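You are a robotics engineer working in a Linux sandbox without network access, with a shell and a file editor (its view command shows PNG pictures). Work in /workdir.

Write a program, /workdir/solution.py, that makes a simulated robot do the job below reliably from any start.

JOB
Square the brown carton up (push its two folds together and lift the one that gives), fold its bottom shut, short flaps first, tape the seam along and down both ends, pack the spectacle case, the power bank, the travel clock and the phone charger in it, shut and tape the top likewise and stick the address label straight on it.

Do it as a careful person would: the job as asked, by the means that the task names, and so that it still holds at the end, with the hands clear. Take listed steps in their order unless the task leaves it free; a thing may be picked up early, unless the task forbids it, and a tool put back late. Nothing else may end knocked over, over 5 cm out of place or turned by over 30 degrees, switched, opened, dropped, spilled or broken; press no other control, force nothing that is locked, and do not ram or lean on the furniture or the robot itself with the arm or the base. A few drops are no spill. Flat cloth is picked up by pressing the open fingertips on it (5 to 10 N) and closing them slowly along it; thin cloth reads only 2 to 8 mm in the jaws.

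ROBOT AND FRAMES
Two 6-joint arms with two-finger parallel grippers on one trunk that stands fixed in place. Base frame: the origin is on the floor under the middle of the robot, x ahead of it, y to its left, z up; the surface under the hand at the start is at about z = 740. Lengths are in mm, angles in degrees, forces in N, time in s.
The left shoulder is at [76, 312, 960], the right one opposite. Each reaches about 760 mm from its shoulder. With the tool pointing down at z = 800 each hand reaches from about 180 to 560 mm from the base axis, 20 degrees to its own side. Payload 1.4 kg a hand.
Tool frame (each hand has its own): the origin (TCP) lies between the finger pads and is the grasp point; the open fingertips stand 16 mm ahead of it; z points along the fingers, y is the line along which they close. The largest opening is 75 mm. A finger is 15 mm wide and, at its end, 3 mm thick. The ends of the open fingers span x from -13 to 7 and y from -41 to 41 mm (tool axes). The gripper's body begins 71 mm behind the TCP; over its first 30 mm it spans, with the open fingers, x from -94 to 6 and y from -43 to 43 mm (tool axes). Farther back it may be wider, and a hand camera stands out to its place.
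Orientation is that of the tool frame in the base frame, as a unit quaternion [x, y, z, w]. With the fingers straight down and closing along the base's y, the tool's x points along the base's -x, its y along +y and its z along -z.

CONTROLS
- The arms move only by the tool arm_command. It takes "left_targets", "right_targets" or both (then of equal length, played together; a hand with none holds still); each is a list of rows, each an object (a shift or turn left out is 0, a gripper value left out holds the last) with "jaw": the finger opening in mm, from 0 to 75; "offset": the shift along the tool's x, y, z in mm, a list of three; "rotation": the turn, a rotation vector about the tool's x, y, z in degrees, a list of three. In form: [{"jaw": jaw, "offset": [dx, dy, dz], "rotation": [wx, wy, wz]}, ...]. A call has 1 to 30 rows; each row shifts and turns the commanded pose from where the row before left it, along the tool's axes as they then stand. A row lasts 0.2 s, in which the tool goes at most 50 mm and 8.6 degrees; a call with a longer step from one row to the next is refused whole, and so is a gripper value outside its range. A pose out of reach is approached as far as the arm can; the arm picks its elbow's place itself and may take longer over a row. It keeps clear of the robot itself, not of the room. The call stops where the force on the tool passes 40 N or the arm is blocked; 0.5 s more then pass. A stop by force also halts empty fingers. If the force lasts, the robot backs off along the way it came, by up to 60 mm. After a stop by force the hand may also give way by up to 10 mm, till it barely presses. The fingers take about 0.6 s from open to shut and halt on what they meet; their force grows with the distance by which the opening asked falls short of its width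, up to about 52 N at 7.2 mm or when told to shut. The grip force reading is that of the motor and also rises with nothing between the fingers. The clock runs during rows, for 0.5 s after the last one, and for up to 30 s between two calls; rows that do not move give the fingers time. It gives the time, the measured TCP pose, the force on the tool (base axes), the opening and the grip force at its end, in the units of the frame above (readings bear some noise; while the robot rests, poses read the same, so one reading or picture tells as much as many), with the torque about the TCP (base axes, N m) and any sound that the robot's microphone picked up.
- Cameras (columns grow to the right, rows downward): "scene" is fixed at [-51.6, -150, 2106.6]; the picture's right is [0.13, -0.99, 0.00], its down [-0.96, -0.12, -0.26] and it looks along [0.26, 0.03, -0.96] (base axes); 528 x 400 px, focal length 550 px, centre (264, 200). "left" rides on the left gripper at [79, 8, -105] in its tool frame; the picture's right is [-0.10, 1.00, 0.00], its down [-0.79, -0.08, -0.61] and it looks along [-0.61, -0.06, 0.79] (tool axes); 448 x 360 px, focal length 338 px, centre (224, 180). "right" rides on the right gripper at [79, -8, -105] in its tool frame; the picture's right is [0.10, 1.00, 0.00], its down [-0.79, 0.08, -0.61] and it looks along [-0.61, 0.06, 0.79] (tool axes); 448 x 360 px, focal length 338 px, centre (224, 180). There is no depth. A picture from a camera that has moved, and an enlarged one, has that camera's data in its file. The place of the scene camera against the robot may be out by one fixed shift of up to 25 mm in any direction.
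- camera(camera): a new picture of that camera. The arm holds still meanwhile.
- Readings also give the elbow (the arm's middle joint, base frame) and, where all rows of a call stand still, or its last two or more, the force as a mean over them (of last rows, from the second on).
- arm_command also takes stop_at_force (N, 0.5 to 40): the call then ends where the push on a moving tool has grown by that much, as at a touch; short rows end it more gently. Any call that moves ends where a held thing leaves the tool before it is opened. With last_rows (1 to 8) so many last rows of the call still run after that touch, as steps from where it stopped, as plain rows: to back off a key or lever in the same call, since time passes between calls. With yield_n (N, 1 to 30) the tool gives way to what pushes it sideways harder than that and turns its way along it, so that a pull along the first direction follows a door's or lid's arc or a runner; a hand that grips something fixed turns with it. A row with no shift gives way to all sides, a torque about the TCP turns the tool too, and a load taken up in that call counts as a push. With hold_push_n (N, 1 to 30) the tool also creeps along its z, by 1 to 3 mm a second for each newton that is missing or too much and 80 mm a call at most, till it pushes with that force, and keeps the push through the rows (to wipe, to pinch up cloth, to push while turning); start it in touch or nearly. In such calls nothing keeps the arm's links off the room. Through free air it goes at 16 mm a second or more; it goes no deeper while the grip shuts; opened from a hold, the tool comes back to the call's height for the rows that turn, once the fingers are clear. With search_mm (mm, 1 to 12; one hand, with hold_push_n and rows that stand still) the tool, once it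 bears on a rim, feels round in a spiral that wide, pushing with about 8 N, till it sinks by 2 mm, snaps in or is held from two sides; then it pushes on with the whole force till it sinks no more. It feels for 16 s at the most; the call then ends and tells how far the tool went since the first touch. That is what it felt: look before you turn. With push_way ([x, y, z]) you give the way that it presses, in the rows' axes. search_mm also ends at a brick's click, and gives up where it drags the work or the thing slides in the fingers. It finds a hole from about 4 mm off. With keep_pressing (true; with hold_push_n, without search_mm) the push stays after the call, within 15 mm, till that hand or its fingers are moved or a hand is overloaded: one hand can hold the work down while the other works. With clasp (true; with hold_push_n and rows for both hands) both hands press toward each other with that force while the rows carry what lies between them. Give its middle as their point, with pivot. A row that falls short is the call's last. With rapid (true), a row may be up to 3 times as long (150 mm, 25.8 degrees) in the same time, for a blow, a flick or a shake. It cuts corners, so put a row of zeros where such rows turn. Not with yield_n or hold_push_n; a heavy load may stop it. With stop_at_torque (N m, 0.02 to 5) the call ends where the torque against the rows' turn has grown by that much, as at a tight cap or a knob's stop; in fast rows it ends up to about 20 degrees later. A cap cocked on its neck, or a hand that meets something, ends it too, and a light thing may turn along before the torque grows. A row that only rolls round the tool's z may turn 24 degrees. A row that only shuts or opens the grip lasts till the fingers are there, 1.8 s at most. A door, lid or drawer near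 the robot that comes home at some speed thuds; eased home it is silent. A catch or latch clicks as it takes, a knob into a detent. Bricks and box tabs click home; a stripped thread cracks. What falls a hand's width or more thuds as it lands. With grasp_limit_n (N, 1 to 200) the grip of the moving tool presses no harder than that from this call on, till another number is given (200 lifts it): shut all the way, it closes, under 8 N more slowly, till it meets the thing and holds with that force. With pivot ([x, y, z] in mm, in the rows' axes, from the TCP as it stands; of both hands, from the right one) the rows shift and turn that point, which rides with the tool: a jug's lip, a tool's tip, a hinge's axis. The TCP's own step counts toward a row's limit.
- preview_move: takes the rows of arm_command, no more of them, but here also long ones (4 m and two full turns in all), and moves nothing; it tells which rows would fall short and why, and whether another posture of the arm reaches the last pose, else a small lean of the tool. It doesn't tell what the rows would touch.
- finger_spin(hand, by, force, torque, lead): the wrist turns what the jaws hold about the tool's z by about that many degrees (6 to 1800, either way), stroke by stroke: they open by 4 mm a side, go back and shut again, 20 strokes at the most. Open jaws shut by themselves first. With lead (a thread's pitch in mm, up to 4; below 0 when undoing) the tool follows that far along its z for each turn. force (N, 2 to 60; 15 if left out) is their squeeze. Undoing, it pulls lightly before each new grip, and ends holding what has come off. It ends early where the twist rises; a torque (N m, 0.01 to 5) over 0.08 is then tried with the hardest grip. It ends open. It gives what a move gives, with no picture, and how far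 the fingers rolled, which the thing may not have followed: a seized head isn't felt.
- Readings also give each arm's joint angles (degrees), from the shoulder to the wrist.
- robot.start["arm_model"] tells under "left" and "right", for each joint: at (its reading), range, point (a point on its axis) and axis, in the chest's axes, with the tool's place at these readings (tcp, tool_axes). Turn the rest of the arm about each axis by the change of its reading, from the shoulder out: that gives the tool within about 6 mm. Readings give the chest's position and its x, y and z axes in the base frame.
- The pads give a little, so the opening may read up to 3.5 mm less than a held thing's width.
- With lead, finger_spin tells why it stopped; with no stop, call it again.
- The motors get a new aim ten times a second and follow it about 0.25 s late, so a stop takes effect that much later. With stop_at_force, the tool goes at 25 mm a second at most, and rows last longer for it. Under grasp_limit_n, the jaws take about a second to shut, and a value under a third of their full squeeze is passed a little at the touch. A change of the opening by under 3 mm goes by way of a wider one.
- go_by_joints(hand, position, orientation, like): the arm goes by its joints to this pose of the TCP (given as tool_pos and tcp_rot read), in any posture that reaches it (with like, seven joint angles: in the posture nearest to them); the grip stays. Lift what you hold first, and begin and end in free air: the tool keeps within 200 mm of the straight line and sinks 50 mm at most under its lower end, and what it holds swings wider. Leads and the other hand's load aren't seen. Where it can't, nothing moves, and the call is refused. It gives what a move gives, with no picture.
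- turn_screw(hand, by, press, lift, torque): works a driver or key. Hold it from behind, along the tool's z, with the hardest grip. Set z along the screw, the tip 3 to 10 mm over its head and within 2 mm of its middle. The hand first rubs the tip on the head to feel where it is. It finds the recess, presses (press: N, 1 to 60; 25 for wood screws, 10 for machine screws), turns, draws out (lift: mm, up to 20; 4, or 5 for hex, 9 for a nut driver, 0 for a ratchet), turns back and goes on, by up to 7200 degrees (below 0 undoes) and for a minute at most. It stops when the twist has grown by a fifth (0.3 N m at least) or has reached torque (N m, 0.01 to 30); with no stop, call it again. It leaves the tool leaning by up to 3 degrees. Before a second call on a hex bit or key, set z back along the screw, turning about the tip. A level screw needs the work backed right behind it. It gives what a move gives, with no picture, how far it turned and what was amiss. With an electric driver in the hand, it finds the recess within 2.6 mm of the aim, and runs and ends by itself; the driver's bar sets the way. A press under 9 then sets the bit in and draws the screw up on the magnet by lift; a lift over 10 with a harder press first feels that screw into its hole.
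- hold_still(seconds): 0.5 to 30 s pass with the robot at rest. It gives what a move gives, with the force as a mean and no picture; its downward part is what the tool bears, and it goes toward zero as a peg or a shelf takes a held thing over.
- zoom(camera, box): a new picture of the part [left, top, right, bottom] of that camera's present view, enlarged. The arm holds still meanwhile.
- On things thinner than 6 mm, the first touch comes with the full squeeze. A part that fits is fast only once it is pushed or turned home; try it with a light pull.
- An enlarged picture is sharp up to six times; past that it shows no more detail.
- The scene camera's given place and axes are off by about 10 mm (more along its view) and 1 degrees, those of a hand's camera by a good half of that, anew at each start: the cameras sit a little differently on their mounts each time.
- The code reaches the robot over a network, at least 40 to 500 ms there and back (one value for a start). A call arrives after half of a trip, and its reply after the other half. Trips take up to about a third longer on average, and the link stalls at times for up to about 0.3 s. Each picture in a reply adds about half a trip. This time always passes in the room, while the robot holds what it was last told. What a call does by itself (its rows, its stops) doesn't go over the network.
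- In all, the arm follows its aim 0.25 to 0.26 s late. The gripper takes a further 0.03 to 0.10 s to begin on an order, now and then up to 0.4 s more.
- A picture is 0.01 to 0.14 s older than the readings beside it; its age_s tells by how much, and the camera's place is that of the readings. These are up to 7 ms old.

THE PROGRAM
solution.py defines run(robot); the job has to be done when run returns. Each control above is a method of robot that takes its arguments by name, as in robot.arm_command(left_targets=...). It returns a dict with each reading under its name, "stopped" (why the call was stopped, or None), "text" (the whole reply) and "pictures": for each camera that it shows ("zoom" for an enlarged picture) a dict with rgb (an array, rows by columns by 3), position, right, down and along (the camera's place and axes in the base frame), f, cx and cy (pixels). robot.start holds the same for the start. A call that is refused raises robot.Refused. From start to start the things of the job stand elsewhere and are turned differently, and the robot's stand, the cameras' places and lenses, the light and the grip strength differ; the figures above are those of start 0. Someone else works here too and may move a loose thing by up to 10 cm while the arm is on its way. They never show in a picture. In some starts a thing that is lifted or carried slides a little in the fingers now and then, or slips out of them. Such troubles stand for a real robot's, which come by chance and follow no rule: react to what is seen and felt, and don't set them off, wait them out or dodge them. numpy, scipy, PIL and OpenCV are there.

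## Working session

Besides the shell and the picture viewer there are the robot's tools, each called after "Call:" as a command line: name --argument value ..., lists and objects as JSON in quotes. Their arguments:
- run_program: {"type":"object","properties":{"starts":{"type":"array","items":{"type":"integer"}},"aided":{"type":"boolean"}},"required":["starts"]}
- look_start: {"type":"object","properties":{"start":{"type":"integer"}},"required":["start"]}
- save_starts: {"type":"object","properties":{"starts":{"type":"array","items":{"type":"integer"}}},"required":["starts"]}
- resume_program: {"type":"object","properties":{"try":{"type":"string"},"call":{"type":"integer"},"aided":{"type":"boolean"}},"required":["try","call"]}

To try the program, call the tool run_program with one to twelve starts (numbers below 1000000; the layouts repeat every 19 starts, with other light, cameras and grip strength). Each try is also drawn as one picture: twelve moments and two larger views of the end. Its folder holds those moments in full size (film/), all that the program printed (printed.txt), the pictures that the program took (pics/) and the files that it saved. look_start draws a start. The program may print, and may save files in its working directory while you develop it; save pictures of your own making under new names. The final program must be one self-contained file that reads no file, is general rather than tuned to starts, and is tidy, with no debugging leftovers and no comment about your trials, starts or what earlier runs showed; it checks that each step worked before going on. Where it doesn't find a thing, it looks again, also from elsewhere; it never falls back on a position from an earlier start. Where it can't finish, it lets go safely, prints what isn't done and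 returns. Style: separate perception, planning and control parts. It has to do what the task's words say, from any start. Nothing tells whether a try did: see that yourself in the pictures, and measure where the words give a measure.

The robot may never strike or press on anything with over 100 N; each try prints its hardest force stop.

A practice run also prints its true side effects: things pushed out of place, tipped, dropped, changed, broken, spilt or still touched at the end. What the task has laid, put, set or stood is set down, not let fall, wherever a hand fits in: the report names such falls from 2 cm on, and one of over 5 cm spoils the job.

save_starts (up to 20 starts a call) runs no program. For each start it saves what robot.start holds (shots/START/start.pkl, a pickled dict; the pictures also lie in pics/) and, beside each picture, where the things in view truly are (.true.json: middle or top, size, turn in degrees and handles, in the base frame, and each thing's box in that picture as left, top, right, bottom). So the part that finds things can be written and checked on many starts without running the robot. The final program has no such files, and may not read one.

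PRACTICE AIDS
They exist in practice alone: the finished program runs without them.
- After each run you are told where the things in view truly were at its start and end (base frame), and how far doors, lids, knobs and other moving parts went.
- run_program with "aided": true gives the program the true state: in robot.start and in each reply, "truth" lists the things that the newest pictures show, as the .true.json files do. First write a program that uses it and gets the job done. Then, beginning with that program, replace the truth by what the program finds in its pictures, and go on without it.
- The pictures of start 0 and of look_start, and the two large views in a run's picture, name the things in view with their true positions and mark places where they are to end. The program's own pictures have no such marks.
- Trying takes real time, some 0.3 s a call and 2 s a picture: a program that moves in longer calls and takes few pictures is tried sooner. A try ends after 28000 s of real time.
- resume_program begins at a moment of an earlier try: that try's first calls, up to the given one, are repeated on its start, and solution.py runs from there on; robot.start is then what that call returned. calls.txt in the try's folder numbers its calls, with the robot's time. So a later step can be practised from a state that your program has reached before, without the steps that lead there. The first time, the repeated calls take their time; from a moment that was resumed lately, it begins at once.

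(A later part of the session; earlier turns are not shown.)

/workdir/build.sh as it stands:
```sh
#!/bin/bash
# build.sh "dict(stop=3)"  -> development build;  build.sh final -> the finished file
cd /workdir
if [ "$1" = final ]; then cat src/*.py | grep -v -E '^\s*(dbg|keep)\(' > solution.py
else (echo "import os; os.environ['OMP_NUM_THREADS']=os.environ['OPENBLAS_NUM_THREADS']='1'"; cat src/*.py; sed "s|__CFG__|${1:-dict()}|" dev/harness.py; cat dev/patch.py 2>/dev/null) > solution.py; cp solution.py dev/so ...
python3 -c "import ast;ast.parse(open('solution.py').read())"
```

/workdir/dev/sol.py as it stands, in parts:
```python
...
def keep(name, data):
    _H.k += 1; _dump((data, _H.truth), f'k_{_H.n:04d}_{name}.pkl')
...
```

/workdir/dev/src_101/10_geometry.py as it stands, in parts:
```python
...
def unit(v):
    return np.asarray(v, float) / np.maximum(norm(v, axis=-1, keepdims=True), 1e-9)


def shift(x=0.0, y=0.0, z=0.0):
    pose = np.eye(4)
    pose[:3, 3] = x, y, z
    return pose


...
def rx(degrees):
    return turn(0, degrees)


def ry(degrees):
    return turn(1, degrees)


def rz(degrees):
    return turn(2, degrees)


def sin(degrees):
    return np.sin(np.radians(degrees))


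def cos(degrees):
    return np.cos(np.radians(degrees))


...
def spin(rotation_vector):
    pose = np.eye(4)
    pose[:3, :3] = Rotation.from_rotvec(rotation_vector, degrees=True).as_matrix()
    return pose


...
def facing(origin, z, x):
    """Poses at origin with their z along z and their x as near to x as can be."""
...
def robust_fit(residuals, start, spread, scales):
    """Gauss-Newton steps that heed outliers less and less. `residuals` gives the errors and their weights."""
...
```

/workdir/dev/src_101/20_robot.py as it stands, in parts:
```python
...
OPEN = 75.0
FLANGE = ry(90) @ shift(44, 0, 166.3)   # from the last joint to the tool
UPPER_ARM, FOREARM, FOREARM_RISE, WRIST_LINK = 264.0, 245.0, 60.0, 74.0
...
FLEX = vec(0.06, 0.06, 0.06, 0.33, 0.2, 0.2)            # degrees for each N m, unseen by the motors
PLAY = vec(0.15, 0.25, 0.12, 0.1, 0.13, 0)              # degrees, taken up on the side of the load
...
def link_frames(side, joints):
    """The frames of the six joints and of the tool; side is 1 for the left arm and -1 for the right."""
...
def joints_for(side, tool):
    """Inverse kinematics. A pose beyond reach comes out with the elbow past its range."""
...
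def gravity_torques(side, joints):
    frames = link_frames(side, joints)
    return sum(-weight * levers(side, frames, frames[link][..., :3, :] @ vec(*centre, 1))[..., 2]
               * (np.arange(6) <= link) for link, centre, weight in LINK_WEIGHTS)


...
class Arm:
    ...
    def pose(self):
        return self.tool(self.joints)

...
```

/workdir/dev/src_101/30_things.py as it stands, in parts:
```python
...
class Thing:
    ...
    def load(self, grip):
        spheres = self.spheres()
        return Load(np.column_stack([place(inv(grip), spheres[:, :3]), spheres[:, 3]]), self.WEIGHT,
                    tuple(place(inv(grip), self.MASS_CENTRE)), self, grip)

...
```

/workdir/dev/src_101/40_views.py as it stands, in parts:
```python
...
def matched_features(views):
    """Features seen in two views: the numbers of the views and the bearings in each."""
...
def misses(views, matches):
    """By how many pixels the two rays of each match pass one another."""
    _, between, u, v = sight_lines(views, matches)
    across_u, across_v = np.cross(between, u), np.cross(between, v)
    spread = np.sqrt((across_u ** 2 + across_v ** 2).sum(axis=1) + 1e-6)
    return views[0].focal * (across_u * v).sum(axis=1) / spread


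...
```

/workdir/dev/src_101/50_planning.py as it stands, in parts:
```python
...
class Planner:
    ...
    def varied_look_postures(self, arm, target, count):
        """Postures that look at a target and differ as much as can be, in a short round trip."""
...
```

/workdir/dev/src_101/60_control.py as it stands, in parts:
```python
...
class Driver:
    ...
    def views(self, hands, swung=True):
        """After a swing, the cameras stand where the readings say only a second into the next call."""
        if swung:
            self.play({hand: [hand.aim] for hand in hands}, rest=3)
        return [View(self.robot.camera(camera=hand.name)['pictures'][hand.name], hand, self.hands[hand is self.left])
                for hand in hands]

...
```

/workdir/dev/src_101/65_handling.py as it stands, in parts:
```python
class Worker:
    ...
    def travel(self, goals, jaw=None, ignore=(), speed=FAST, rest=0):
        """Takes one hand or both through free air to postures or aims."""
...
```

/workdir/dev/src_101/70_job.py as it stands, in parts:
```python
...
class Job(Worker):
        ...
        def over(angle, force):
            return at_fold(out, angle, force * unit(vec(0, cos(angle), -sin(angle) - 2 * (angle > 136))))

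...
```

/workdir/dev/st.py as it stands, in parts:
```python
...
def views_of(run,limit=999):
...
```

```bash
cd /workdir && cat dev/exp.sh && cat dev/harness.py && grep -n "def varied_look_postures" -B22 -A22 src/50_planning.py
```

```text
#!/bin/bash
# exp.sh "cfg" < patch : one-off development build with a patch
cd /workdir; ./build.sh "$1"; cat >> solution.py

# ---- development harness (not part of the final file) ----
import os, pickle, time, sys, traceback, hashlib, json, io
np.set_printoptions(precision=1, suppress=True, linewidth=200)
cv2.setNumThreads(1)
CFG = __CFG__
class _H: n = 0; truth = {}; log = None; last = None; t0 = time.time(); k = 0
def _f(a): return '%.1f' % a if isinstance(a, (float, np.floating)) else '{' + ' '.join(f'{k}={_f(v)}' for k, v in a.items()) + '}' if isinstance(a, dict) else str(a)
def leads(tracks, batch, reply):
    m = re.search(r'in row (\d+)', reply['stopped'] or ''); row = batch[int(m[1]) - 1 if m else -1]; o = []
    for h in tracks:
        d = apart(h.tool(row[h][0]), h.tool(h.read))
        if d[0] > 95 or m: o += ['lead', h.name[0], '%.0f/%.0f' % d, np.round(row[h][0] - h.read).astype(int)]
    return o
def dbg(*a, echo=False):
    if not a: return
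    print('#', _H.n, *map(_f, a), file=_H.log, flush=True)
    if echo: print('<%d %s>' % (_H.n, str(a[1])[:60]), end=' ')
class _P(pickle.Pickler):
    def persistent_id(s, o):
        if isinstance(o, _Spy): return '@robot'
        if callable(o) and 'patch.<locals>' in getattr(o, '__qualname__', ''): return '@robot'
        if isinstance(o, type) and globals().get(o.__name__) is o and o.__module__ == __name__: return o.__name__
class _U(pickle.Unpickler):
    def persistent_load(s, k): return getattr(_H, 'spy', None) if k == '@robot' else globals()[k]
def _dump(o, f):
    with open(f, 'wb') as g: _P(g).dump(o)
def _load(f): return _U(open(f, 'rb')).load()
def keep(name, data):
    _H.k += 1; _dump((data, _H.truth), f'k_{_H.n:04d}_{name}.pkl')
def _key(r): return hashlib.md5(repr([round(r['clock'], 0) * 0, r['left_joint angles'], r['right_joint angles']]).encode()).hexdigest()[:12]
def T(name): return _H.truth.get(name)
def tr(*names):
    o = []
    for k, t in _H.truth.items():
        if 'now' in t and abs(t['now']) > 2.5 and not names: o.append(''.join(w[0] for w in k.split()) + ':%.0f' % t['now'] + '?' * (t['n'] < _H.n))
        if k in names or (k == 'brown carton' and not names): o.append('%s %d,%d,%d y%d t%d' % (k[-6:], *t['centre'], t['yaw'], t['tilt']) + '?' * (t['n'] < _H.n))
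    return ' '.join(sorted(o))
def vs_truth(th, pose):
    t = T(th.name) or T('red ' + th.name)
    if pose is None: return 'none'
    p = place(pose, (-141.5, 51, 0) if 'gun' in th.name else (0, 0, 0))[:2]; o = '%.0f,%.0f/%.0f' % (*p, heading(pose))
    return o + (' err %.1f,%.1f/%.1f' % (*(p - t['centre'][:2]), wrap(heading(pose) - t['yaw'] - 90 * ('gun' not in th.name), th.symmetry)) if t else '')
def carton_vs_truth(c):
    o = '%.0f,%.0f/%.1f c%.1f f%s' % (c.x, c.y, c.yaw, c.corner, np.round(c.flaps).astype(int)); t = T('brown carton')
    if not t: return o
    e = min((c.wall(k)[0][:3, 3] - t['centre'] for k in (0, 1)), key=norm)
    return o + ' err %s | %s' % (e, tr())
class _Spy:
    def __init__(s, r): s._r = r; s.start = r.start; s.Refused = r.Refused; s._see(r.start)
    def _see(s, r):
        for t in r.get('truth') or []: _H.truth[t['name'].replace('brown carton ', '')] = dict(t, n=_H.n)
        if 'left_tool_pos' in r: _H.last = r
    def __getattr__(s, name):
        def call(**kw):
            try: r = getattr(s._r, name)(**kw)
            except s.Refused as e: dbg('REFUSED', name, e); raise
            _H.n += 1; s._see(r)
            ex = ' | '.join(l for l in r['text'].split('\n') if not l.startswith(('left_', 'right_', 'chest', 'clock', 'left joints', 'right joints', 'stops so far')))
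            if name not in ('camera', 'zoom', 'preview_move'): print(_H.n, name[:3], ' '.join(f"{h[0]}{np.round(r[h+'_tool_pos']).astype(int).tolist()} w{r[h+'_width']:.0f}".replace(', ', ',') for h in ('left', 'right') if h + '_targets' in kw or kw.get('hand') == h), tr(), '!! ' + ex if ex else '', file=_H.log, flush=True)
            return r
        return call
def run(robot):
    _H.log = open('log.txt', 'w'); _H.spy = spy = _Spy(robot); first = 0
    if robot.start['clock'] > 0:
        f = CFG.get('state') or f'/workdir/states/{_key(robot.start)}.pkl'
        job, first, _H.n, _H.truth = _load(f); spy._see(robot.start); job.driver._take(robot.start); first = CFG.get('first', first)
    else: job = Job(spy)
    if 'patch' in globals(): patch(job)
    for k, (name, step) in list(enumerate(job.steps()))[first:CFG.get('stop')]:
        dbg('STEP', k, name)
        try: job.attempt(step, CFG.get('tries', 3))
        except Exception as e:
            dbg(traceback.format_exc()); print('FAIL', k, name, _H.n, repr(e)[:200]); break
        job.driver.wait(0.5)
        _dump((job, k + 1, _H.n, _H.truth), f'/workdir/states/{_key(_H.last)}.pkl'); _dump((job, k + 1, _H.n, _H.truth), f'state_{k + 1}.pkl')
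        print(f'{k + 1}@{_H.n}', end=' '); dbg('DONE', k, 'clock', _H.last['clock'], 'real', time.time() - _H.t0, 'cpu', time.process_time())
    print('real', round(time.time() - _H.t0), 'cpu', round(time.process_time()))
def explain(P, paths, ignore=(), touching=(), alone=False):
    o = []; J = {}; W = {}
    for arm, aims in paths.items():
        J[arm] = q = arm.solve(np.array([a.pose for a in aims])); W[arm] = w = max(arm.width if a.jaw is None else a.jaw for a in aims)
        l = q + arm.effort_for(q, [a.force for a in aims], aims[0].at) / STIFFNESS
        for tag, z in (('', q), ('*', l)):
            m = np.minimum(z - arm.offsets - JOINT_RANGE[0], JOINT_RANGE[1] - z + arm.offsets); i, j = np.unravel_index(m.argmin(), m.shape)
            if m.min() < 5 and (not tag or np.abs(l - q)[i].max() > 1): o.append(f'{arm.name[0]}{i}{tag}J{j + 1}={z[i, j]:.0f}')
        for n in P.obstacles:
            if n in ignore: continue
            g = P.room_gap(arm, l if n == 'robot' else q, w, set(P.obstacles) - {n}, touching)
            if g.min() < 7:
                c, r = arm.spheres(q[g.argmin()], w); s = np.abs(np.min([b.distance(c) - r for b in P.obstacles[n]], 0) - g.min()).argmin()
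                o.append(f'{arm.name[0]}{g.argmin()}s{s}:{n[-7:]}={g.min():.0f}')
    if not alone:
        a = next(iter(paths)); b = P.other(a); g = P.arm_gap(a, J[a], W[a], J.get(b), W.get(b))
        if g.min() < 8: o.append(f'arms{g.argmin()}={g.min():.0f}')
    C = {a: a.commands_for(J[a], a.effort_for(J[a], [m.force for m in paths[a]], paths[a][0].at)) for a in paths}
    for a in paths:
        c, r = a.spheres(C[a], W[a], as_read=True)
        for k, b in enumerate(ROBOT_BODY):
            g = b.distance(c[..., :-3, :]) - r[:-3]; i, j = np.unravel_index(g.argmin(), g.shape)
            if g.min() < 16: o.append(f'G{k}{a.name[0]}{i}s{j - len(r)}={g.min():.0f}')
    if len(C) == 2:
        g = sphere_gaps(*[x for a in C for x in a.spheres(C[a], W[a], as_read=True)])
        if g.min() < 12: o.append(f'Garms{g.argmin()}={g.min():.0f}')
    return ' '.join(o)
class _C(float): pass
_best = Planner.best
def _best2(P, paths_for, settings, penalty=None, **k):
    ch, c = _best(P, paths_for, settings, penalty, **k); c = _C(c); c.why = explain(P, paths_for(**ch), **k) + (' pen%.1f' % penalty(**ch) if penalty else ''); return ch, c
Planner.best = _best2
_f0 = _f
def _f(a): return '%.1f %s' % (a, a.why) if isinstance(a, _C) else _f0(a)
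def snap(job, name):
    job.driver.wait(0.5); _dump((job, 0, _H.n, _H.truth), f'/workdir/states/{name}.pkl'); print(name, '@', _H.n)
def zoom_at(job, camera, point, half, name):
    p = job.driver.robot.camera(camera=camera)['pictures'][camera]; d = np.array(point) - p['position']; z = d @ p['along']
    u, v, h = p['cx'] + p['f'] * (d @ p['right']) / z, p['cy'] + p['f'] * (d @ p['down']) / z, p['f'] * half / z
    H, W = np.shape(p['rgb'])[:2]; box = [int(max(u - h, 0)), int(max(v - .8 * h, 0)), int(min(u + h, W)), int(min(v + .8 * h, H))]
    cv2.imwrite(f'z_{name}.png', np.array(job.driver.robot.zoom(camera=camera, box=box)['pictures']['zoom']['rgb'], np.uint8)[..., ::-1])
_route = Planner.route
def _route2(P, arm, goal, jaw=None, ignore=()):
    try: return _route(P, arm, goal, jaw, ignore)
    except Setback as e: raise Setback(f"{e} [from: {explain(P, {arm: [Aim(arm.pose, jaw)]}, ignore)}] [to: {explain(P, {arm: [Aim(arm.tool(goal), jaw)]}, ignore)}]")
Planner.route = _route2
101-        cameras = facing(eyes, towards, self.rng.normal(size=eyes.shape)) @ rx(self.rng.uniform(-17, -6, len(eyes)))
102-        joints = arm.solve(cameras @ inv(arm.camera))
103-        good = np.flatnonzero((arm.margin(joints) > 5) & (np.abs(joints[:, 4] - 90) < 70) & (norm(towards, axis=1) > 200))[:150]
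104-        centres, radii = arm.spheres(joints[good], OPEN)
105-        aside = (self.arm_gap(arm, joints[good], OPEN) if border is None
106-                 else (arm.side * (centres[..., 1] - border) - radii).min(axis=-1))
107-        good = good[(aside > 20) & (self.room_gap(arm, joints[good], OPEN) > 28)]
108-        local = (targets - eyes[good, None]) @ cameras[good, :3, :3]
109-        out, down = np.abs(local[..., 0] / local[..., 2]), local[..., 1] / local[..., 2]
110-        past_fingers = (down < np.maximum(out - 0.5, -0.2)) | (out < 0.2) & (down < 0.33)
111-        unseen = 1 - (past_fingers & (out < 0.62) & (down > -0.5)).mean(axis=1)
112-        return joints[good], norm(eyes[good] - eye, axis=1) + 0.4 * norm(joints[good] - arm.joints, axis=1) + 200 * unseen
113-
114-    def look_posture(self, arm, targets, eye, border=None):
115-        joints, costs = np.zeros((0, 6)), np.zeros(0)
116-        for spread in (35, 70, 120, 200, 200, 300):
117-            more = self.look_postures(arm, np.atleast_2d(targets), eye, spread, border)
118-            joints, costs = np.vstack([joints, more[0]]), np.r_[costs, more[1]]
119-            if len(joints) >= (10 if spread < 200 else 1):
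120-                return joints[costs.argmin()]
121-        raise Setback(f'the {arm.name} camera has no place to look from')
122-
123:    def varied_look_postures(self, arm, target, count):
124-        """Postures that look at a target and differ as much as can be, in a short round trip."""
125-        pool = np.vstack([self.look_postures(arm, target + 40 * self.rng.normal(size=(1, 3)),
126-                                             vec(300, 200 * arm.side, 1050), 130, -40)[0] for _ in range(8)])
127-        chosen = [arm.joints]
128-        for _ in range(count):
129-            chosen.append(pool[cdist(pool, chosen).min(axis=1).argmax()])
130-        tour = [chosen.pop(0)]
131-        while chosen:
132-            tour.append(chosen.pop(cdist(tour[-1:], chosen).argmin()))
133-        return tour[1:]
134-
135-    def way_out(self, arm):
136-        """A straight shift of the tool, upward if it can be, that takes the arm away from what it is close to."""
137-        ways = unit(np.vstack([UP, -arm.pose[:3, 2], UP + self.rng.normal(size=(80, 3))]))
138-        joints = arm.solve(np.array([[shift(*reach * way) @ arm.pose for reach in (8, 20, 40, 65)] for way in ways]))
139-        merits = (np.minimum(self.gap(arm, joints), 25).sum(axis=1) + 40 * ways[:, 2]
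140-                  + 20 * np.minimum(arm.margin(joints).min(axis=1) - 3, 0))
141-        return 65 * ways[merits.argmax()]
142-
143-    def free_together(self, goals, jaw):
144-        """Whether both arms can go straight to their goals at the same time."""
145-        shares = np.linspace(0, 1, 40)[:, None]
```

```bash
cd /workdir && dev/exp.sh "dict(stop=1,tries=1)" <<'EOF'
def patch(job):
    cal = job.calibrate
    def calibrate():
        cal(); views = list(job.views); rec = []
        for v in views: rec.append((v.arm.side, v.joints_less_offsets, v.mount, v.focal))
        tours = [job.planner.varied_look_postures(h, job.leaflet.pose[:3, 3], 24) for h in job.hands]
        for postures in zip(*tours):
            job.travel(dict(zip(job.hands, postures)), OPEN)
            views += job.driver.views(job.hands)
        keep('views', views)
    job.calibrate = calibrate
EOF
```

```text
(no output)
```

Call:
run_program --starts '[8,10,13]' --aided true

```text
start 8: the program ran to its end; ended at 113 s after 83 calls; force stops 0; side effects: none; picture: runs/102_start8/film.png
truly, at the start (base frame, mm): spectacle case middle [257.0, 113.0, 757.0], turned -76.0 degrees; brown carton inside top [295.0, -145.0, 818.0], turned -90.0 degrees; power bank middle [233.0, 20.0, 751.0], turned 99.0 degrees; travel clock middle [477.0, 247.0, 753.0], turned -108.0 degrees; phone charger middle [394.0, 265.0, 754.0], turned -91.0 degrees; address label middle [510.0, 120.0, 815.0], turned -90.0 degrees; brown carton left wall middle [340.0, -110.0, 748.0], turned to 2.0 degrees (shut 90.0, open 0.0); brown carton left bottom flap middle [255.0, -110.0, 748.0], turned to 0.0 degrees (shut 90.0, open 0.0); brown carton front bottom flap middle [251.0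, -145.0, 742.0], turned to 0.0 degrees (shut 90.0, open 0.0); brown carton left top flap middle [425.0, -110.0, 748.0], turned to 0.0 degrees (shut 90.0, open 0.0); brown carton front top flap middle [429.0, -145.0, 742.0], turned to 0.0 degrees (shut 90.0, open 0.0); brown carton back wall middle [340.0, -295.0, 751.0], turned to 178.0 degrees (shut 90.0, open 0.0); brown carton back bottom flap middle [251.0, -295.0, 751.0], turned to 0.0 degrees (shut 90.0, open 0.0); carton leaflet middle [569.0, -210.0, 883.0], turned -90.0 degrees; brown carton back top flap middle [429.0, -295.0, 751.0], turned to 0.0 degrees (shut 90.0, open 0.0); brown carton right wall middle [340.0, -330.0, 744.0], turned to 2.0 degrees (shut 90.0, open 0.0)
truly, at the end (base frame, mm): brown carton middle [340.0, -145.0, 742.0], turned -90.0 degrees; spectacle case middle [257.0, 113.0, 757.0], turned -76.0 degrees; brown carton inside top [295.0, -145.0, 818.0], turned -90.0 degrees; power bank middle [233.0, 20.0, 751.0], turned 99.0 degrees; travel clock middle [477.0, 247.0, 753.0], turned -108.0 degrees; address label middle [510.0, 120.0, 815.0], turned -90.0 degrees; brown carton left bottom flap middle [255.0, -110.0, 748.0], turned to 0.0 degrees (shut 90.0, open 0.0); carton leaflet middle [569.0, -210.0, 883.0], turned -90.0 degrees; brown carton left wall middle [340.0, -110.0, 748.0], turned to 2.0 degrees (shut 90.0, open 0.0); brown carton front bottom flap middle [251.0, -145.0, 742.0], turned to 0.0 degrees (shut 90.0, open 0.0); brown carton left top flap middle [425.0, -110.0, 748.0], turned to 0.0 degrees (shut 90.0, open 0.0); brown carton front top flap middle [429.0, -145.0, 742.0], turned to 0.0 degrees (shut 90.0, open 0.0); brown carton back top flap middle [429.0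, -295.0, 751.0], turned to 0.0 degrees (shut 90.0, open 0.0); brown carton back wall middle [340.0, -295.0, 751.0], turned to 178.0 degrees (shut 90.0, open 0.0); brown carton back bottom flap middle [251.0, -295.0, 751.0], turned to 0.0 degrees (shut 90.0, open 0.0); brown carton right wall middle [340.0, -330.0, 744.0], turned to 2.0 degrees (shut 90.0, open 0.0)
truly, parts that move: brown carton left wall turns from 90 (shut) to 0 (open) degrees: 2 at the start, 2 to 2 on the way, 2 at the end; brown carton left bottom flap turns from 90 (shut) to 0 (open) degrees: 0 at the start, 0 to 0 on the way, 0 at the end; brown carton front bottom flap turns from 90 (shut) to 0 (open) degrees: 0 at the start, 0 to 0 on the way, 0 at the end; brown carton left top flap turns from 90 (shut) to 0 (open) degrees: 0 at the start, 0 to 0 on the way, 0 at the end; brown carton front top flap turns from 90 (shut) to 0 (open) degrees: 0 at the start, 0 to 0 on the way, 0 at the end; brown carton back wall turns from 90 (shut) to 0 (open) degrees: 178 at the start, 178 to 178 on the way, 178 at the end; brown carton back bottom flap turns from 90 (shut) to 0 (open) degrees: 0 at the start, 0 to 0 on the way, 0 at the end; brown carton back top flap turns from 90 (shut) to 0 (open) degrees: 0 at the start, 0 to 0 on the way, 0 at the end
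<83 stopped in row 8 (left hand): the arm was blocked; the comma> FAIL 0 calibrating 83 Setback('stopped in row 8 (left hand): the arm was blocked; the commanded pose is now the measured one')
real 60 cpu 3

start 10: the program ran to its end; ended at 214 s after 148 calls; force stops 0; side effects: none; picture: runs/102_start10/film.png
truly, at the start (base frame, mm): brown carton middle [300.0, -230.0, 742.0], turned -88.0 degrees; spectacle case middle [283.0, 146.0, 757.0], turned 116.0 degrees; brown carton inside top [255.0, -232.0, 818.0], turned -88.0 degrees; power bank middle [271.0, -17.0, 751.0], turned -13.0 degrees; travel clock middle [429.0, -52.0, 753.0], turned -176.0 degrees; phone charger middle [440.0, 164.0, 754.0], turned -82.0 degrees; address label middle [521.0, 60.0, 815.0], turned -94.0 degrees; brown carton back top flap middle [394.0, -377.0, 751.0], turned to 0.0 degrees (shut 90.0, open 0.0); brown carton back wall middle [306.0, -380.0, 751.0], turned to 178.0 degrees (shut 90.0, open 0.0); carton leaflet middle [564.0, -310.0, 883.0], turned -91.0 degrees; brown carton front top flap middle [388.0, -227.0, 742.0], turned to 0.0 degrees (shut 90.0, open 0.0); brown carton left top flap middle [383.0, -192.0, 748.0], turned to 0.0 degrees (shut 90.0, open 0.0); brown carton left wall middle [298.0, -195.0, 748.0], turned to 2.0 degrees (shut 90.0, open 0.0); brown carton back bottom flap middle [217.0, -384.0, 751.0], turned to 0.0 degrees (shut 90.0, open 0.0); brown carton front bottom flap middle [211.0, -234.0, 742.0], turned to 0.0 degrees (shut 90.0, open 0.0); brown carton left bottom flap middle [213.0, -199.0, 748.0], turned to 0.0 degrees (shut 90.0, open 0.0)
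truly, at the end (base frame, mm): spectacle case middle [283.0, 146.0, 757.0], turned 116.0 degrees; brown carton inside top [255.0, -232.0, 818.0], turned -88.0 degrees; travel clock middle [429.0, -52.0, 753.0], turned -176.0 degrees; phone charger middle [440.0, 164.0, 754.0], turned -82.0 degrees; address label middle [521.0, 60.0, 815.0], turned -94.0 degrees; brown carton back wall middle [306.0, -380.0, 751.0], turned to 178.0 degrees (shut 90.0, open 0.0); brown carton back bottom flap middle [217.0, -384.0, 751.0], turned to 0.0 degrees (shut 90.0, open 0.0); brown carton back top flap middle [394.0, -377.0, 751.0], turned to 0.0 degrees (shut 90.0, open 0.0); brown carton left wall middle [298.0, -195.0, 748.0], turned to 2.0 degrees (shut 90.0, open 0.0); brown carton front bottom flap middle [211.0, -234.0, 742.0], turned to 0.0 degrees (shut 90.0, open 0.0); brown carton front top flap middle [388.0, -227.0, 742.0], turned to 0.0 degrees (shut 90.0, open 0.0); brown carton left bottom flap middle [213.0, -199.0, 748.0], turned to 0.0 degrees (shut 90.0, open 0.0); brown carton left top flap middle [383.0, -192.0, 748.0], turned to 0.0 degrees (shut 90.0, open 0.0); carton leaflet middle [564.0, -310.0, 883.0], turned -91.0 degrees; label feeder middle [547.0, 58.0, 777.0], turned -94.0 degrees; red tape gun middle [446.0, -667.0, 769.0], turned -13.0 degrees
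truly, parts that move: brown carton back top flap turns from 90 (shut) to 0 (open) degrees: 0 at the start, 0 to 0 on the way, 0 at the end; brown carton back wall turns from 90 (shut) to 0 (open) degrees: 178 at the start, 178 to 178 on the way, 178 at the end; brown carton front top flap turns from 90 (shut) to 0 (open) degrees: 0 at the start, 0 to 0 on the way, 0 at the end; brown carton left top flap turns from 90 (shut) to 0 (open) degrees: 0 at the start, 0 to 0 on the way, 0 at the end; brown carton left wall turns from 90 (shut) to 0 (open) degrees: 2 at the start, 2 to 2 on the way, 2 at the end; brown carton back bottom flap turns from 90 (shut) to 0 (open) degrees: 0 at the start, 0 to 0 on the way, 0 at the end; brown carton front bottom flap turns from 90 (shut) to 0 (open) degrees: 0 at the start, 0 to 0 on the way, 0 at the end; brown carton left bottom flap turns from 90 (shut) to 0 (open) degrees: 0 at the start, 0 to 0 on the way, 0 at the end
1@148 real 120 cpu 4

start 13: the program ran to its end; ended at 238 s after 148 calls; force stops 0; side effects: none; picture: runs/102_start13/film.png
truly, at the start (base frame, mm): brown carton middle [465.0, -214.0, 742.0], turned -90.0 degrees; spectacle case middle [377.0, 145.0, 757.0], turned -88.0 degrees; brown carton inside top [420.0, -214.0, 818.0], turned -90.0 degrees; power bank middle [359.0, -1.0, 751.0], turned -166.0 degrees; travel clock middle [492.0, 5.0, 753.0], turned 170.0 degrees; phone charger middle [503.0, 162.0, 754.0], turned -113.0 degrees; address label middle [608.0, 130.0, 815.0], turned -71.0 degrees; brown carton left bottom flap middle [379.0, -179.0, 748.0], turned to 0.0 degrees (shut 90.0, open 0.0); brown carton front bottom flap middle [376.0, -215.0, 742.0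], turned to 0.0 degrees (shut 90.0, open 0.0); brown carton left wall middle [464.0, -179.0, 748.0], turned to 2.0 degrees (shut 90.0, open 0.0); brown carton back bottom flap middle [377.0, -364.0, 751.0], turned to 0.0 degrees (shut 90.0, open 0.0); brown carton back wall middle [466.0, -364.0, 751.0], turned to 178.0 degrees (shut 90.0, open 0.0); brown carton left top flap middle [549.0, -178.0, 748.0], turned to 0.0 degrees (shut 90.0, open 0.0); brown carton front top flap middle [553.0, -213.0, 742.0], turned to 0.0 degrees (shut 90.0, open 0.0); brown carton back top flap middle [554.0, -363.0, 751.0], turned to 0.0 degrees (shut 90.0, open 0.0); carton leaflet middle [668.0, -260.0, 883.0], turned -90.0 degrees
truly, at the end (base frame, mm): spectacle case middle [377.0, 145.0, 757.0], turned -88.0 degrees; brown carton inside top [420.0, -214.0, 818.0], turned -90.0 degrees; power bank middle [359.0, -1.0, 751.0], turned -166.0 degrees; travel clock middle [492.0, 5.0, 753.0], turned 170.0 degrees; phone charger middle [503.0, 162.0, 754.0], turned -113.0 degrees; address label middle [608.0, 130.0, 815.0], turned -71.0 degrees; brown carton left bottom flap middle [379.0, -179.0, 748.0], turned to 0.0 degrees (shut 90.0, open 0.0); brown carton left wall middle [464.0, -179.0, 748.0], turned to 2.0 degrees (shut 90.0, open 0.0); brown carton front bottom flap middle [376.0, -215.0, 742.0], turned to 0.0 degrees (shut 90.0, open 0.0); brown carton left top flap middle [549.0, -178.0, 748.0], turned to 0.0 degrees (shut 90.0, open 0.0); brown carton front top flap middle [553.0, -213.0, 742.0], turned to 0.0 degrees (shut 90.0, open 0.0); brown carton back bottom flap middle [377.0, -364.0, 751.0], turned to 0.0 degrees (shut 90.0, open 0.0); brown carton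 back wall middle [466.0, -364.0, 751.0], turned to 178.0 degrees (shut 90.0, open 0.0); carton leaflet middle [668.0, -260.0, 883.0], turned -90.0 degrees; brown carton back top flap middle [554.0, -363.0, 751.0], turned to 0.0 degrees (shut 90.0, open 0.0); label feeder middle [633.0, 138.0, 777.0], turned -71.0 degrees
truly, parts that move: brown carton left bottom flap turns from 90 (shut) to 0 (open) degrees: 0 at the start, 0 to 0 on the way, 0 at the end; brown carton front bottom flap turns from 90 (shut) to 0 (open) degrees: 0 at the start, 0 to 0 on the way, 0 at the end; brown carton left wall turns from 90 (shut) to 0 (open) degrees: 2 at the start, 2 to 2 on the way, 2 at the end; brown carton back bottom flap turns from 90 (shut) to 0 (open) degrees: 0 at the start, 0 to 0 on the way, 0 at the end; brown carton back wall turns from 90 (shut) to 0 (open) degrees: 178 at the start, 178 to 178 on the way, 178 at the end; brown carton left top flap turns from 90 (shut) to 0 (open) degrees: 0 at the start, 0 to 0 on the way, 0 at the end; brown carton front top flap turns from 90 (shut) to 0 (open) degrees: 0 at the start, 0 to 0 on the way, 0 at the end; brown carton back top flap turns from 90 (shut) to 0 (open) degrees: 0 at the start, 0 to 0 on the way, 0 at the end
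1@148 real 128 cpu 4
```

```bash
cd /workdir && tail -22 runs/102_start8/log.txt | cut -c1-220; cat > dev/t_cal3.py <<'EOF'
import os
np.set_printoptions(precision=2,suppress=True,linewidth=200)
def data(run):
    f=f'/workdir/dev/cal_{run}.pkl'
    if not os.path.exists(f):
        job,V=views_of(run,34 if run[:3]!='102' else 99); M=matched_features(V)
        for v in V:
            j=json.load(open(v.file)); v.read=joints_for(v.arm.side,facing(j['position'],j['along'],j['right'])@inv(v.arm.mount))
        pickle.dump(([(v.arm.side,v.read,v.mount,v.focal) for v in V],M),open(f,'wb'))
    return pickle.load(open(f,'rb'))
class W: pass
GR=dict(off=[.4,.5,.5,2,2,2],cam=[4,4,7,.5,.5,.5],flex=[.05,.05,.2,.2],play=[.3]*6,gain=[.01]*6,ecc=[.5]*12,ecc2=[.3]*12,ecc3=[.3]*12,twist=[.7]*18,link=[2.]*18,foc=[.02],pp=[.01,.01],dist=[.05],dirn=[.2]*6,droop=[.5]*3)
def rv(v):
    P=np.zeros(np.shape(v)[:-1]+(4,4)); P[...,3,3]=1; P[...,:3,:3]=Rotation.from_rotvec(v,degrees=True).as_matrix(); return P
def fit(run,s,groups,most=2500,over={}):
    D,M=data(run); sides=np.array([d[0] for d in D]); m=(sides[M[0]]==s)&(sides[M[1]]==s); idx=np.cumsum(sides==s)-1
    k=np.flatnonzero(m); k=k[::max(1,len(k)//most)]; M=(idx[M[0][k]],idx[M[1][k]],M[2][k],M[3][k]); D=[d for d in D if d[0]==s]; N=len(D)
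    G={g:np.array(over.get(g,GR.get(g,[.3]*6*N)),float) for g in ['off','cam']+groups}
    sp=np.concatenate(list(G.values())); Q=np.array([d[1] for d in D]); Mo=np.array([d[2] for d in D]); t=gravity_torques(s,Q); dq=np.sign(np.diff(Q,axis=0,prepend=Q[:1]))
    def split(x): return dict(zip(G,np.split(x,np.cumsum([len(v) for v in G.values()])[:-1])))
    def f(x):
        p=split(x); fl=FLEX+np.r_[0,p.get('flex',np.zeros(4)),0]; q=Q
        q=q+p['off']+fl*t+(PLAY+p.get('play',0))*np.tanh(t/.05)+p.get('gain',0)*(q-[0,20,90,30,90,0])+sum(p[n][:6]*sin(k*q)+p[n][6:]*cos(k*q) for k,n in ((1,'ecc'),(2,'ecc2'),(3,'ecc3')) if n in p)+p.get('dirn',0)*dq
        if 'pv' in p: q=q+p['pv'].reshape(N,6)
        q=q.T; tw=p.get('twist',np.zeros(18)).reshape(6,3); li=p.get('link',np.zeros(18)).reshape(6,3); E=[shift(*a)@spin(b) for a,b in zip(li,tw)]
        P=shift(60,300*s,960)@E[0]@rz(-s*q[0])@shift(20)@E[1]@ry(q[1])@shift(z=UPPER_ARM)@E[2]@ry(q[2]-90)@shift(FOREARM,0,FOREARM_RISE)@E[3]@ry(q[3])@shift(WRIST_LINK)@E[4]@rz(s*(q[4]-90))@E[5]@rx(-s*q[5])@FLANGE@Mo@shift(*p['cam'][:3])@spin(p['cam'][3:])
        if 'droop' in p: P=P@rv(np.cross(P[:,2,:3],p['droop']))
        V=[]
        for a,d in zip(P,D): w=W(); w.pose=a; w.focal=d[3]; V.append(w)
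        def lens(b):
            u=b[:,:2]/b[:,2:]; u=u*(1+p.get('foc',0)+p.get('dist',0)*(u**2).sum(1,keepdims=True))+p.get('pp',0); return unit(np.c_[u,np.ones(len(u))])
        return misses(V,(M[0],M[1],lens(M[2]),lens(M[3])))
    x=robust_fit(lambda x:(f(x),.4),0*sp,sp,(25,10,4,2,1,.7,.7,.7)); m=f(x)
    return len(m),np.median(np.abs(m)),split(x)
EOF
for r in 102_start10 102_start13 102_start8; do (cat dev/t_cal3.py; cat <<EOF
run='$r'
for s in (1,-1):
    o=[]
    for g in ([],['pv'],['flex'],['play'],['gain'],['ecc'],['ecc2'],['ecc3'],['twist'],['link'],['foc','pp','dist'],['dirn'],['droop']):
        n,m,p=fit(run,s,g); o.append('%s %.2f'%(''.join(g[:1]),m))
        if not g: print(run,s,n,p['off'])
    print('   ',' | '.join(o))
EOF
) | OMP_NUM_THREADS=1 dev/py > /tmp/cal_$r.txt 2>&1 & done; wait; cat /tmp/cal_102_start*.txt
```

```text
62 arm l[339,120,877] w75 r[526,-202,1044] w75 bw:178 carton 340,-145,742 y-90 t0 
63 arm l[339,120,877] w75 r[526,-202,1045] w75 bw:178 carton 340,-145,742 y-90 t0 
66 arm l[254,184,957] w75 r[302,-312,1105] w75 bw:178 carton 340,-145,742 y-90 t0 
67 arm l[254,186,957] w75 r[302,-313,1105] w75 bw:178 carton 340,-145,742 y-90 t0 
70 arm l[233,259,1075] w75 r[335,-232,1051] w75 bw:178 carton 340,-145,742 y-90 t0 
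71 arm l[233,259,1076] w75 r[335,-232,1051] w75 bw:178 carton 340,-145,742 y-90 t0 
74 arm l[256,88,1028] w75 r[217,-237,1060] w75 bw:178 carton 340,-145,742 y-90 t0 
75 arm l[256,88,1027] w75 r[217,-237,1060] w75 bw:178 carton 340,-145,742 y-90 t0 
78 arm l[113,148,1084] w75 bw:178 carton 340,-145,742 y-90 t0? 
79 arm r[280,-162,1184] w75 bw:178? carton 340,-145,742 y-90 t0? 
80 arm l[114,148,1084] w75 r[281,-162,1184] w75 bw:178? carton 340,-145,742 y-90 t0? 
83 arm l[289,32,954] w75 r[484,-234,1079] w75 bw:178 carton 340,-145,742 y-90 t0 !! stopped in row 8 (left hand): the arm was blocked; the commanded pose is now the measured one
# 83 lead l 5/2 [-2  1  0  0 -3 -3] lead r 5/1 [ 0  1 -1  0  0  0]
# 83 SETBACK stopped in row 8 (left hand): the arm was blocked; the commanded pose is now the measured one | calibrate:2678 travel:1741 swing:1684 play:1655
# 83 Traceback (most recent call last):
  File "solution.py", line 2618, in run
    try: job.attempt(step, CFG.get('tries', 3))
         ~~~~~~~~~~~^^^^^^^^^^^^^^^^^^^^^^^^^^^
  File "solution.py", line 1976, in attempt
    raise Setback(reason)
<run_path>.Setback: stopped in row 8 (left hand): the arm was blocked; the commanded pose is now the measured one

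102_start10 1 3267 [ 0.   -0.05 -0.41  0.24 -0.73  1.51]
     0.47 | pv 0.18 | flex 0.46 | play 0.47 | gain 0.46 | ecc 0.45 | ecc2 0.45 | ecc3 0.46 | twist 0.46 | link 0.46 | foc 0.47 | dirn 0.31 | droop 0.45
102_start10 -1 2720 [-0.   -0.02  0.88  3.39  0.93 -3.41]
     1.03 | pv 0.19 | flex 1.01 | play 0.85 | gain 1.02 | ecc 0.90 | ecc2 0.89 | ecc3 0.79 | twist 0.94 | link 0.98 | foc 1.03 | dirn 0.78 | droop 1.02
102_start13 1 3200 [-0.   -0.17  0.66 -4.4   2.1   1.72]
     0.71 | pv 0.22 | flex 0.67 | play 0.68 | gain 0.65 | ecc 0.53 | ecc2 0.51 | ecc3 0.51 | twist 0.63 | link 0.60 | foc 0.67 | dirn 0.58 | droop 0.71
102_start13 -1 2645 [ 0.    0.45 -0.22 -3.21  1.31 -1.75]
     0.64 | pv 0.19 | flex 0.63 | play 0.60 | gain 0.62 | ecc 0.56 | ecc2 0.55 | ecc3 0.59 | twist 0.56 | link 0.61 | foc 0.65 | dirn 0.49 | droop 0.63
102_start8 1 3493 [ 0.    0.64  0.95 -7.52  0.23  1.29]
     1.52 | pv 0.28 | flex 1.47 | play 1.22 | gain 1.32 | ecc 1.10 | ecc2 0.92 | ecc3 0.92 | twist 1.11 | link 1.30 | foc 1.47 | dirn 0.79 | droop 1.43
102_start8 -1 4305 [-0.   -0.61 -0.07  1.37 -0.93 -3.93]
     0.46 | pv 0.15 | flex 0.43 | play 0.48 | gain 0.45 | ecc 0.37 | ecc2 0.35 | ecc3 0.35 | twist 0.38 | link 0.39 | foc 0.44 | dirn 0.26 | droop 0.45
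```

```bash
cd /workdir && for r in 102_start10 102_start13 102_start8; do (cat dev/t_cal3.py; cat <<EOF
run='$r'
for s in (1,-1):
    for g in (['dirn'],['dirn','play'],['dirn','play','flex']):
        n,m,p=fit(run,s,g,over=dict(dirn=[.5]*6,play=[.5]*6)); print(run,s,'%.2f'%m,p['off'],*[p[k]+(PLAY if k=='play' else 0) for k in g])
EOF
) | OMP_NUM_THREADS=1 dev/py > /tmp/cal_$r.txt 2>&1 & done; wait; cat /tmp/cal_102_start*.txt
```

```text
102_start10 1 0.31 [ 0.    0.01 -0.21 -0.01 -0.75  1.47] [-0.14 -0.04 -0.01 -0.03 -0.06 -0.08]
102_start10 1 0.31 [ 0.    0.07 -0.08 -0.16 -0.74  1.47] [-0.14 -0.04 -0.01 -0.05 -0.05 -0.1 ] [0.15 0.22 0.04 0.23 0.16 0.  ]
102_start10 1 0.27 [ 0.    0.17  0.08 -0.22 -0.79  1.57] [-0.15 -0.06 -0.03 -0.07 -0.06 -0.08] [0.15 0.28 0.2  0.38 0.13 0.  ] [-0.02 -0.06 -0.12  0.13]
102_start10 -1 0.78 [ 0.   -0.15  0.83  3.46  0.87 -3.42] [-0.08 -0.    0.01  0.02  0.08 -0.03]
102_start10 -1 0.66 [-0.    0.05  0.41  3.78  0.86 -3.59] [-0.09  0.02 -0.01  0.02  0.1  -0.02] [ 0.15  0.01  0.53 -0.18  0.19  0.  ]
102_start10 -1 0.62 [ 0.    0.32  0.43  3.71  0.86 -3.49] [-0.09  0.01 -0.02  0.01  0.11  0.  ] [ 0.15  0.02  0.55 -0.21  0.11  0.  ] [-0.03 -0.02 -0.01  0.13]
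102_start13 1 0.59 [ 0.   -0.07  0.27 -4.19  1.99  1.59] [-0.08 -0.   -0.02 -0.07  0.01  0.15]
102_start13 1 0.56 [-0.   -0.15  0.13 -3.9   2.01  1.64] [-0.09 -0.02 -0.03 -0.06 -0.01  0.09] [ 0.15  0.31  0.25 -0.14  0.07  0.  ]
102_start13 1 0.57 [-0.    0.07 -0.06 -3.93  2.09  1.57] [-0.07 -0.04 -0.04 -0.07  0.    0.14] [ 0.15  0.31  0.06 -0.15  0.05  0.  ] [-0.    0.06  0.05  0.2 ]
102_start13 -1 0.49 [-0.    0.41 -0.19 -3.27  1.29 -1.68] [-0.1  -0.03 -0.01 -0.01  0.01 -0.05]
102_start13 -1 0.47 [ 0.    0.29 -0.06 -3.08  1.32 -1.68] [-0.11 -0.03 -0.02 -0.04 -0.01 -0.06] [ 0.15  0.36  0.06 -0.09  0.12  0.  ]
102_start13 -1 0.43 [ 0.    0.76 -0.18 -3.23  1.36 -1.69] [-0.13 -0.02 -0.01 -0.05 -0.02 -0.1 ] [ 0.15  0.4  -0.06 -0.1   0.06  0.  ] [-0.04 -0.01  0.   -0.  ]
102_start8 1 0.79 [ 0.    0.08 -0.23 -6.77  0.1   1.26] [-0.14 -0.03  0.12 -0.11  0.08  0.02]
102_start8 1 0.80 [-0.   -0.14  0.06 -6.37  0.1   1.42] [-0.13  0.    0.11 -0.06  0.08  0.09] [ 0.15  0.34  0.18 -0.3   0.2   0.  ]
102_start8 1 0.83 [ 0.    0.03 -0.08 -6.2   0.17  1.51] [-0.13  0.02  0.11 -0.08  0.1   0.11] [ 0.15  0.31  0.04 -0.29  0.18  0.  ] [ 0.01  0.04 -0.09  0.05]
102_start8 -1 0.26 [-0.   -0.15 -0.31  1.13 -0.93 -3.69] [-0.19 -0.04 -0.06  0.   -0.01 -0.06]
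102_start8 -1 0.27 [ 0.    0.07 -0.21  1.32 -0.92 -3.79] [-0.19 -0.06 -0.06 -0.01 -0.    0.02] [ 0.15  0.12 -0.09 -0.06  0.09  0.  ]
102_start8 -1 0.26 [-0.    0.16 -0.13  1.25 -0.92 -3.81] [-0.19 -0.13 -0.09 -0.    0.01  0.01] [ 0.15  0.13 -0.01  0.08  0.07  0.  ] [ 0.01 -0.03 -0.18 -0.01]
```

```bash
cd /workdir && python3 - <<'EOF'
s=open('dev/t_cal3.py').read()
s=s.replace("        if 'droop' in p:","""        if 'alpha' in p: P[:,:3,3]+=p['alpha']*(link_frames(s,q.T-p['off']*[0,0,0,1,1,1])[-1]-link_frames(s,q.T)[-1])[:,:3,3]
        if 'droop' in p:""").replace("droop=[.5]*3","droop=[.5]*3,alpha=[1.]")
open('dev/t_cal3.py','w').write(s)
EOF
for r in 102_start10 102_start13 102_start8; do (cat dev/t_cal3.py; cat <<EOF
run='$r'
for s in (1,-1):
    for g in (['alpha'],['link'],['twist'],['ecc'],['ecc2'],['gain'],['pv']):
        n,m,p=fit(run,s,['dirn']+g,over=dict(link=[15]*18,twist=[3]*18,ecc=[2]*12,gain=[.03]*6,cam=[15]*3+[2]*3)); print(run,s,g,'%.2f'%m,p['off'],p[g[0]] if g!=['pv'] else p['pv'].reshape(-1,6).std(0))
EOF
) | OMP_NUM_THREADS=1 dev/py > /tmp/cal_$r.txt 2>&1 & done; wait; cat /tmp/cal_102_start*.txt | cut -c5-
```

```text
start10 1 ['alpha'] 0.30 [ 0.    0.06 -0.05 -0.14 -0.62  0.79] [-0.87]
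start10 1 ['link'] 0.29 [-0.   -0.01 -0.01 -0.07 -0.7   0.8 ] [-0.    0.    0.   -2.31  0.07  0.   -0.68  0.07 -1.11  0.37  0.07  1.36  1.08  0.07  0.97 -0.59 -1.29  0.97]
start10 1 ['twist'] 0.27 [-0.   -0.01 -0.01  0.21 -0.13  0.35] [ 0.    0.    0.   -0.11 -0.19  0.42  0.09 -0.25  0.13  0.07  0.47 -0.05  0.01 -0.36 -0.29 -0.78 -0.17 -0.29]
start10 1 ['ecc'] 0.28 [-0.    0.02  0.05 -0.03 -0.87  0.86] [ 0.09 -0.05  0.02 -0.04  0.11  0.06  0.29  0.07 -0.01 -0.25  0.19  0.01]
start10 1 ['ecc2'] 0.27 [ 0.    0.04  0.1  -0.15 -0.75  0.83] [ 0.07 -0.03  0.04 -0.    0.15 -0.01  0.1   0.03 -0.   -0.08 -0.03  0.04]
start10 1 ['gain'] 0.31 [ 0.    0.11 -0.38  0.05 -0.79  0.84] [ 0.  0.  0.  0. -0.  0.]
start10 1 ['pv'] 0.18 [-0.    0.08 -0.08 -0.   -0.66  0.83] [0.04 0.02 0.02 0.02 0.03 0.03]
start10 -1 ['alpha'] 0.89 [ 0.    0.23  0.93  2.85  0.82 -1.87] [-0.25]
start10 -1 ['link'] 0.78 [-0.    0.24  0.25  3.84  0.69 -1.92] [ 0.    0.   -0.   -0.49  1.05 -0.   -2.27  1.05 -1.19  2.23  1.05 -1.93  0.98  1.05  0.26 -3.52 -1.92  0.26]
start10 -1 ['twist'] 0.83 [-0.    0.    0.02  0.97  0.2  -0.98] [-0.   -0.   -0.    0.19  0.17 -4.52  0.2   0.86 -0.29 -0.11  2.18 -0.33 -0.    0.23 -0.46 -2.21  0.04 -0.46]
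start10 -1 ['ecc'] 0.76 [-0.    0.57 -0.05  3.49  0.73 -2.1 ] [ 0.09 -0.02 -0.8   0.5   0.23 -0.27  0.49  0.32 -0.7  -0.07  0.26  0.33]
start10 -1 ['ecc2'] 0.80 [ 0.    0.89  0.31  3.08  0.84 -2.11] [-0.3  -0.26  0.15  0.44  0.2  -0.2   0.23  0.17  0.33  0.   -0.09  0.15]
start10 -1 ['gain'] 0.80 [ 0.    0.64 -0.42  3.72  0.86 -1.93] [ 0.    0.    0.01  0.   -0.   -0.  ]
start10 -1 ['pv'] 0.19 [-0.    0.38  0.41  3.5   0.85 -1.84] [0.14 0.06 0.13 0.07 0.2  0.12]
start13 1 ['alpha'] 0.55 [ 0.    0.02  0.2  -4.41  2.    0.88] [0.18]
start13 1 ['link'] 0.53 [ 0.   -0.21 -0.21 -3.55  1.6   0.96] [-0.    0.   -0.    1.62  1.   -0.    0.59  1.    0.09  1.14  1.   -2.46 -1.33  1.    0.5   0.03  5.31  0.5 ]
start13 1 ['twist'] 0.52 [-0.    0.    0.02 -1.32  0.39  0.44] [ 0.    0.    0.    0.06  0.15 -6.46 -0.14  0.69 -0.11 -0.11 -2.96 -0.09  0.03 -0.52  0.88 -0.97 -0.02  0.88]
start13 1 ['ecc'] 0.46 [ 0.    0.17 -0.09 -4.2   2.43  0.93] [-0.63 -0.18 -0.58  0.03 -0.82 -0.09 -1.33  0.45 -0.05  0.19 -0.17  0.24]
start13 1 ['ecc2'] 0.46 [ 0.    0.39  0.02 -4.29  1.9   1.04] [-0.37 -0.2   0.12  0.08 -0.04 -0.24 -0.15  0.17  0.18  0.08  0.22  0.05]
start13 1 ['gain'] 0.56 [-0.   -0.23  0.66 -4.4   1.93  0.9 ] [-0.   -0.01 -0.01 -0.01 -0.    0.  ]
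start13 1 ['pv'] 0.22 [ 0.    0.08 -0.03 -3.88  2.06  1.07] [0.11 0.06 0.08 0.06 0.09 0.11]
start13 -1 ['alpha'] 0.50 [ 0.    0.43 -0.2  -3.3   1.3  -0.93] [0.02]
start13 -1 ['link'] 0.43 [ 0.   -0.15 -0.16 -2.7   1.18 -1.01] [-0.    0.   -0.    0.18 -0.11 -0.    1.82 -0.11 -1.02  1.35 -0.11 -1.44 -0.59 -0.11  0.44 -0.72 -1.25  0.44]
start13 -1 ['twist'] 0.45 [-0.    0.02 -0.01 -1.17  0.18 -0.45] [-0.   -0.   -0.   -0.13  0.68 -0.55 -0.06 -0.28  0.06  0.   -2.63  0.12 -0.09  0.41 -0.41 -1.02  0.15 -0.41]
start13 -1 ['ecc'] 0.40 [ 0.   -0.12 -0.41 -3.32  1.42 -1.05] [ 0.29  0.1  -0.55  0.47 -0.14 -0.09 -0.42  0.98 -0.34 -0.04 -0.26 -0.07]
start13 -1 ['ecc2'] 0.40 [ 0.    0.41 -0.16 -3.41  1.31 -1.08] [ 0.08 -0.11  0.11  0.18 -0.11 -0.01 -0.13  0.3   0.13 -0.04  0.03 -0.03]
start13 -1 ['gain'] 0.44 [-0.    0.2  -0.32 -3.08  1.33 -0.97] [ 0.01  0.01  0.01  0.    0.   -0.  ]
start13 -1 ['pv'] 0.19 [-0.    0.31 -0.26 -3.14  1.2  -0.94] [0.07 0.05 0.08 0.07 0.09 0.07]
start8 1 ['alpha'] 0.82 [ 0.    0.24 -0.02 -7.04  0.1   0.75] [0.03]
start8 1 ['link'] 0.94 [-0.   -0.31 -0.31 -5.44 -0.37  0.58] [-0.    0.   -0.    6.25  2.02 -0.    0.19  2.02 -3.69  0.98  2.02 -5.7   0.15  2.02 -0.06 -3.07  8.82 -0.06]
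start8 1 ['twist'] 0.84 [ 0.    0.    0.04 -2.63 -0.13  0.42] [ 0.   -0.    0.    0.73  0.13 -0.43  0.41  1.41  0.19 -0.33 -5.92 -1.41  0.53  0.65 -0.28 -0.93 -0.09 -0.28]
start8 1 ['ecc'] 0.71 [-0.    0.25  0.1  -5.74  3.22  0.44] [-2.57 -1.25 -1.59 -1.02 -3.5   0.05 -5.06  1.01  1.16  1.04  0.03  0.95]
start8 1 ['ecc2'] 0.82 [ 0.    0.7   0.37 -6.37  0.84  0.81] [-0.88 -0.51  0.86 -0.32 -0.53 -0.21 -0.9   0.2   0.01  0.25  0.72  0.26]
start8 1 ['gain'] 0.76 [ 0.    0.29 -0.03 -6.41  0.39  0.63] [-0.   -0.01 -0.01 -0.01 -0.01 -0.01]
start8 1 ['pv'] 0.27 [ 0.    0.35  0.05 -7.2  -0.23  1.05] [0.34 0.17 0.25 0.26 0.37 0.47]
start8 -1 ['alpha'] 0.26 [-0.   -0.12 -0.32  1.07 -0.91 -2.01] [-0.1]
start8 -1 ['link'] 0.24 [ 0.    0.04  0.04  0.71 -0.81 -2.03] [-0.    0.   -0.   -1.17 -0.19 -0.   -0.01 -0.19 -0.93 -1.86 -0.19  1.26  0.3  -0.19  0.39 -5.74  1.73  0.39]
start8 -1 ['twist'] 0.25 [ 0.   -0.01 -0.01  0.3  -0.16 -0.93] [ 0.    0.    0.    0.13 -0.21 -0.1  -0.03 -0.38  0.14 -0.    0.67 -0.   -0.05  0.27  0.39 -2.09 -0.    0.39]
start8 -1 ['ecc'] 0.23 [-0.    0.01 -0.66  1.16 -0.95 -2.04] [-0.06 -0.16 -0.31  0.15  0.06  0.1   0.08  0.31 -0.1  -0.07  0.04  0.18]
start8 -1 ['ecc2'] 0.25 [ 0.    0.07 -0.51  1.08 -0.92 -2.02] [-0.14 -0.13  0.05  0.07  0.06  0.02  0.05  0.09  0.06 -0.06  0.02  0.11]
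start8 -1 ['gain'] 0.25 [-0.    0.11 -0.56  1.11 -0.93 -2.04] [ 0.  0.  0.  0. -0.  0.]
start8 -1 ['pv'] 0.15 [ 0.   -0.11 -0.18  1.12 -0.91 -1.97] [0.03 0.04 0.04 0.03 0.04 0.04]
```

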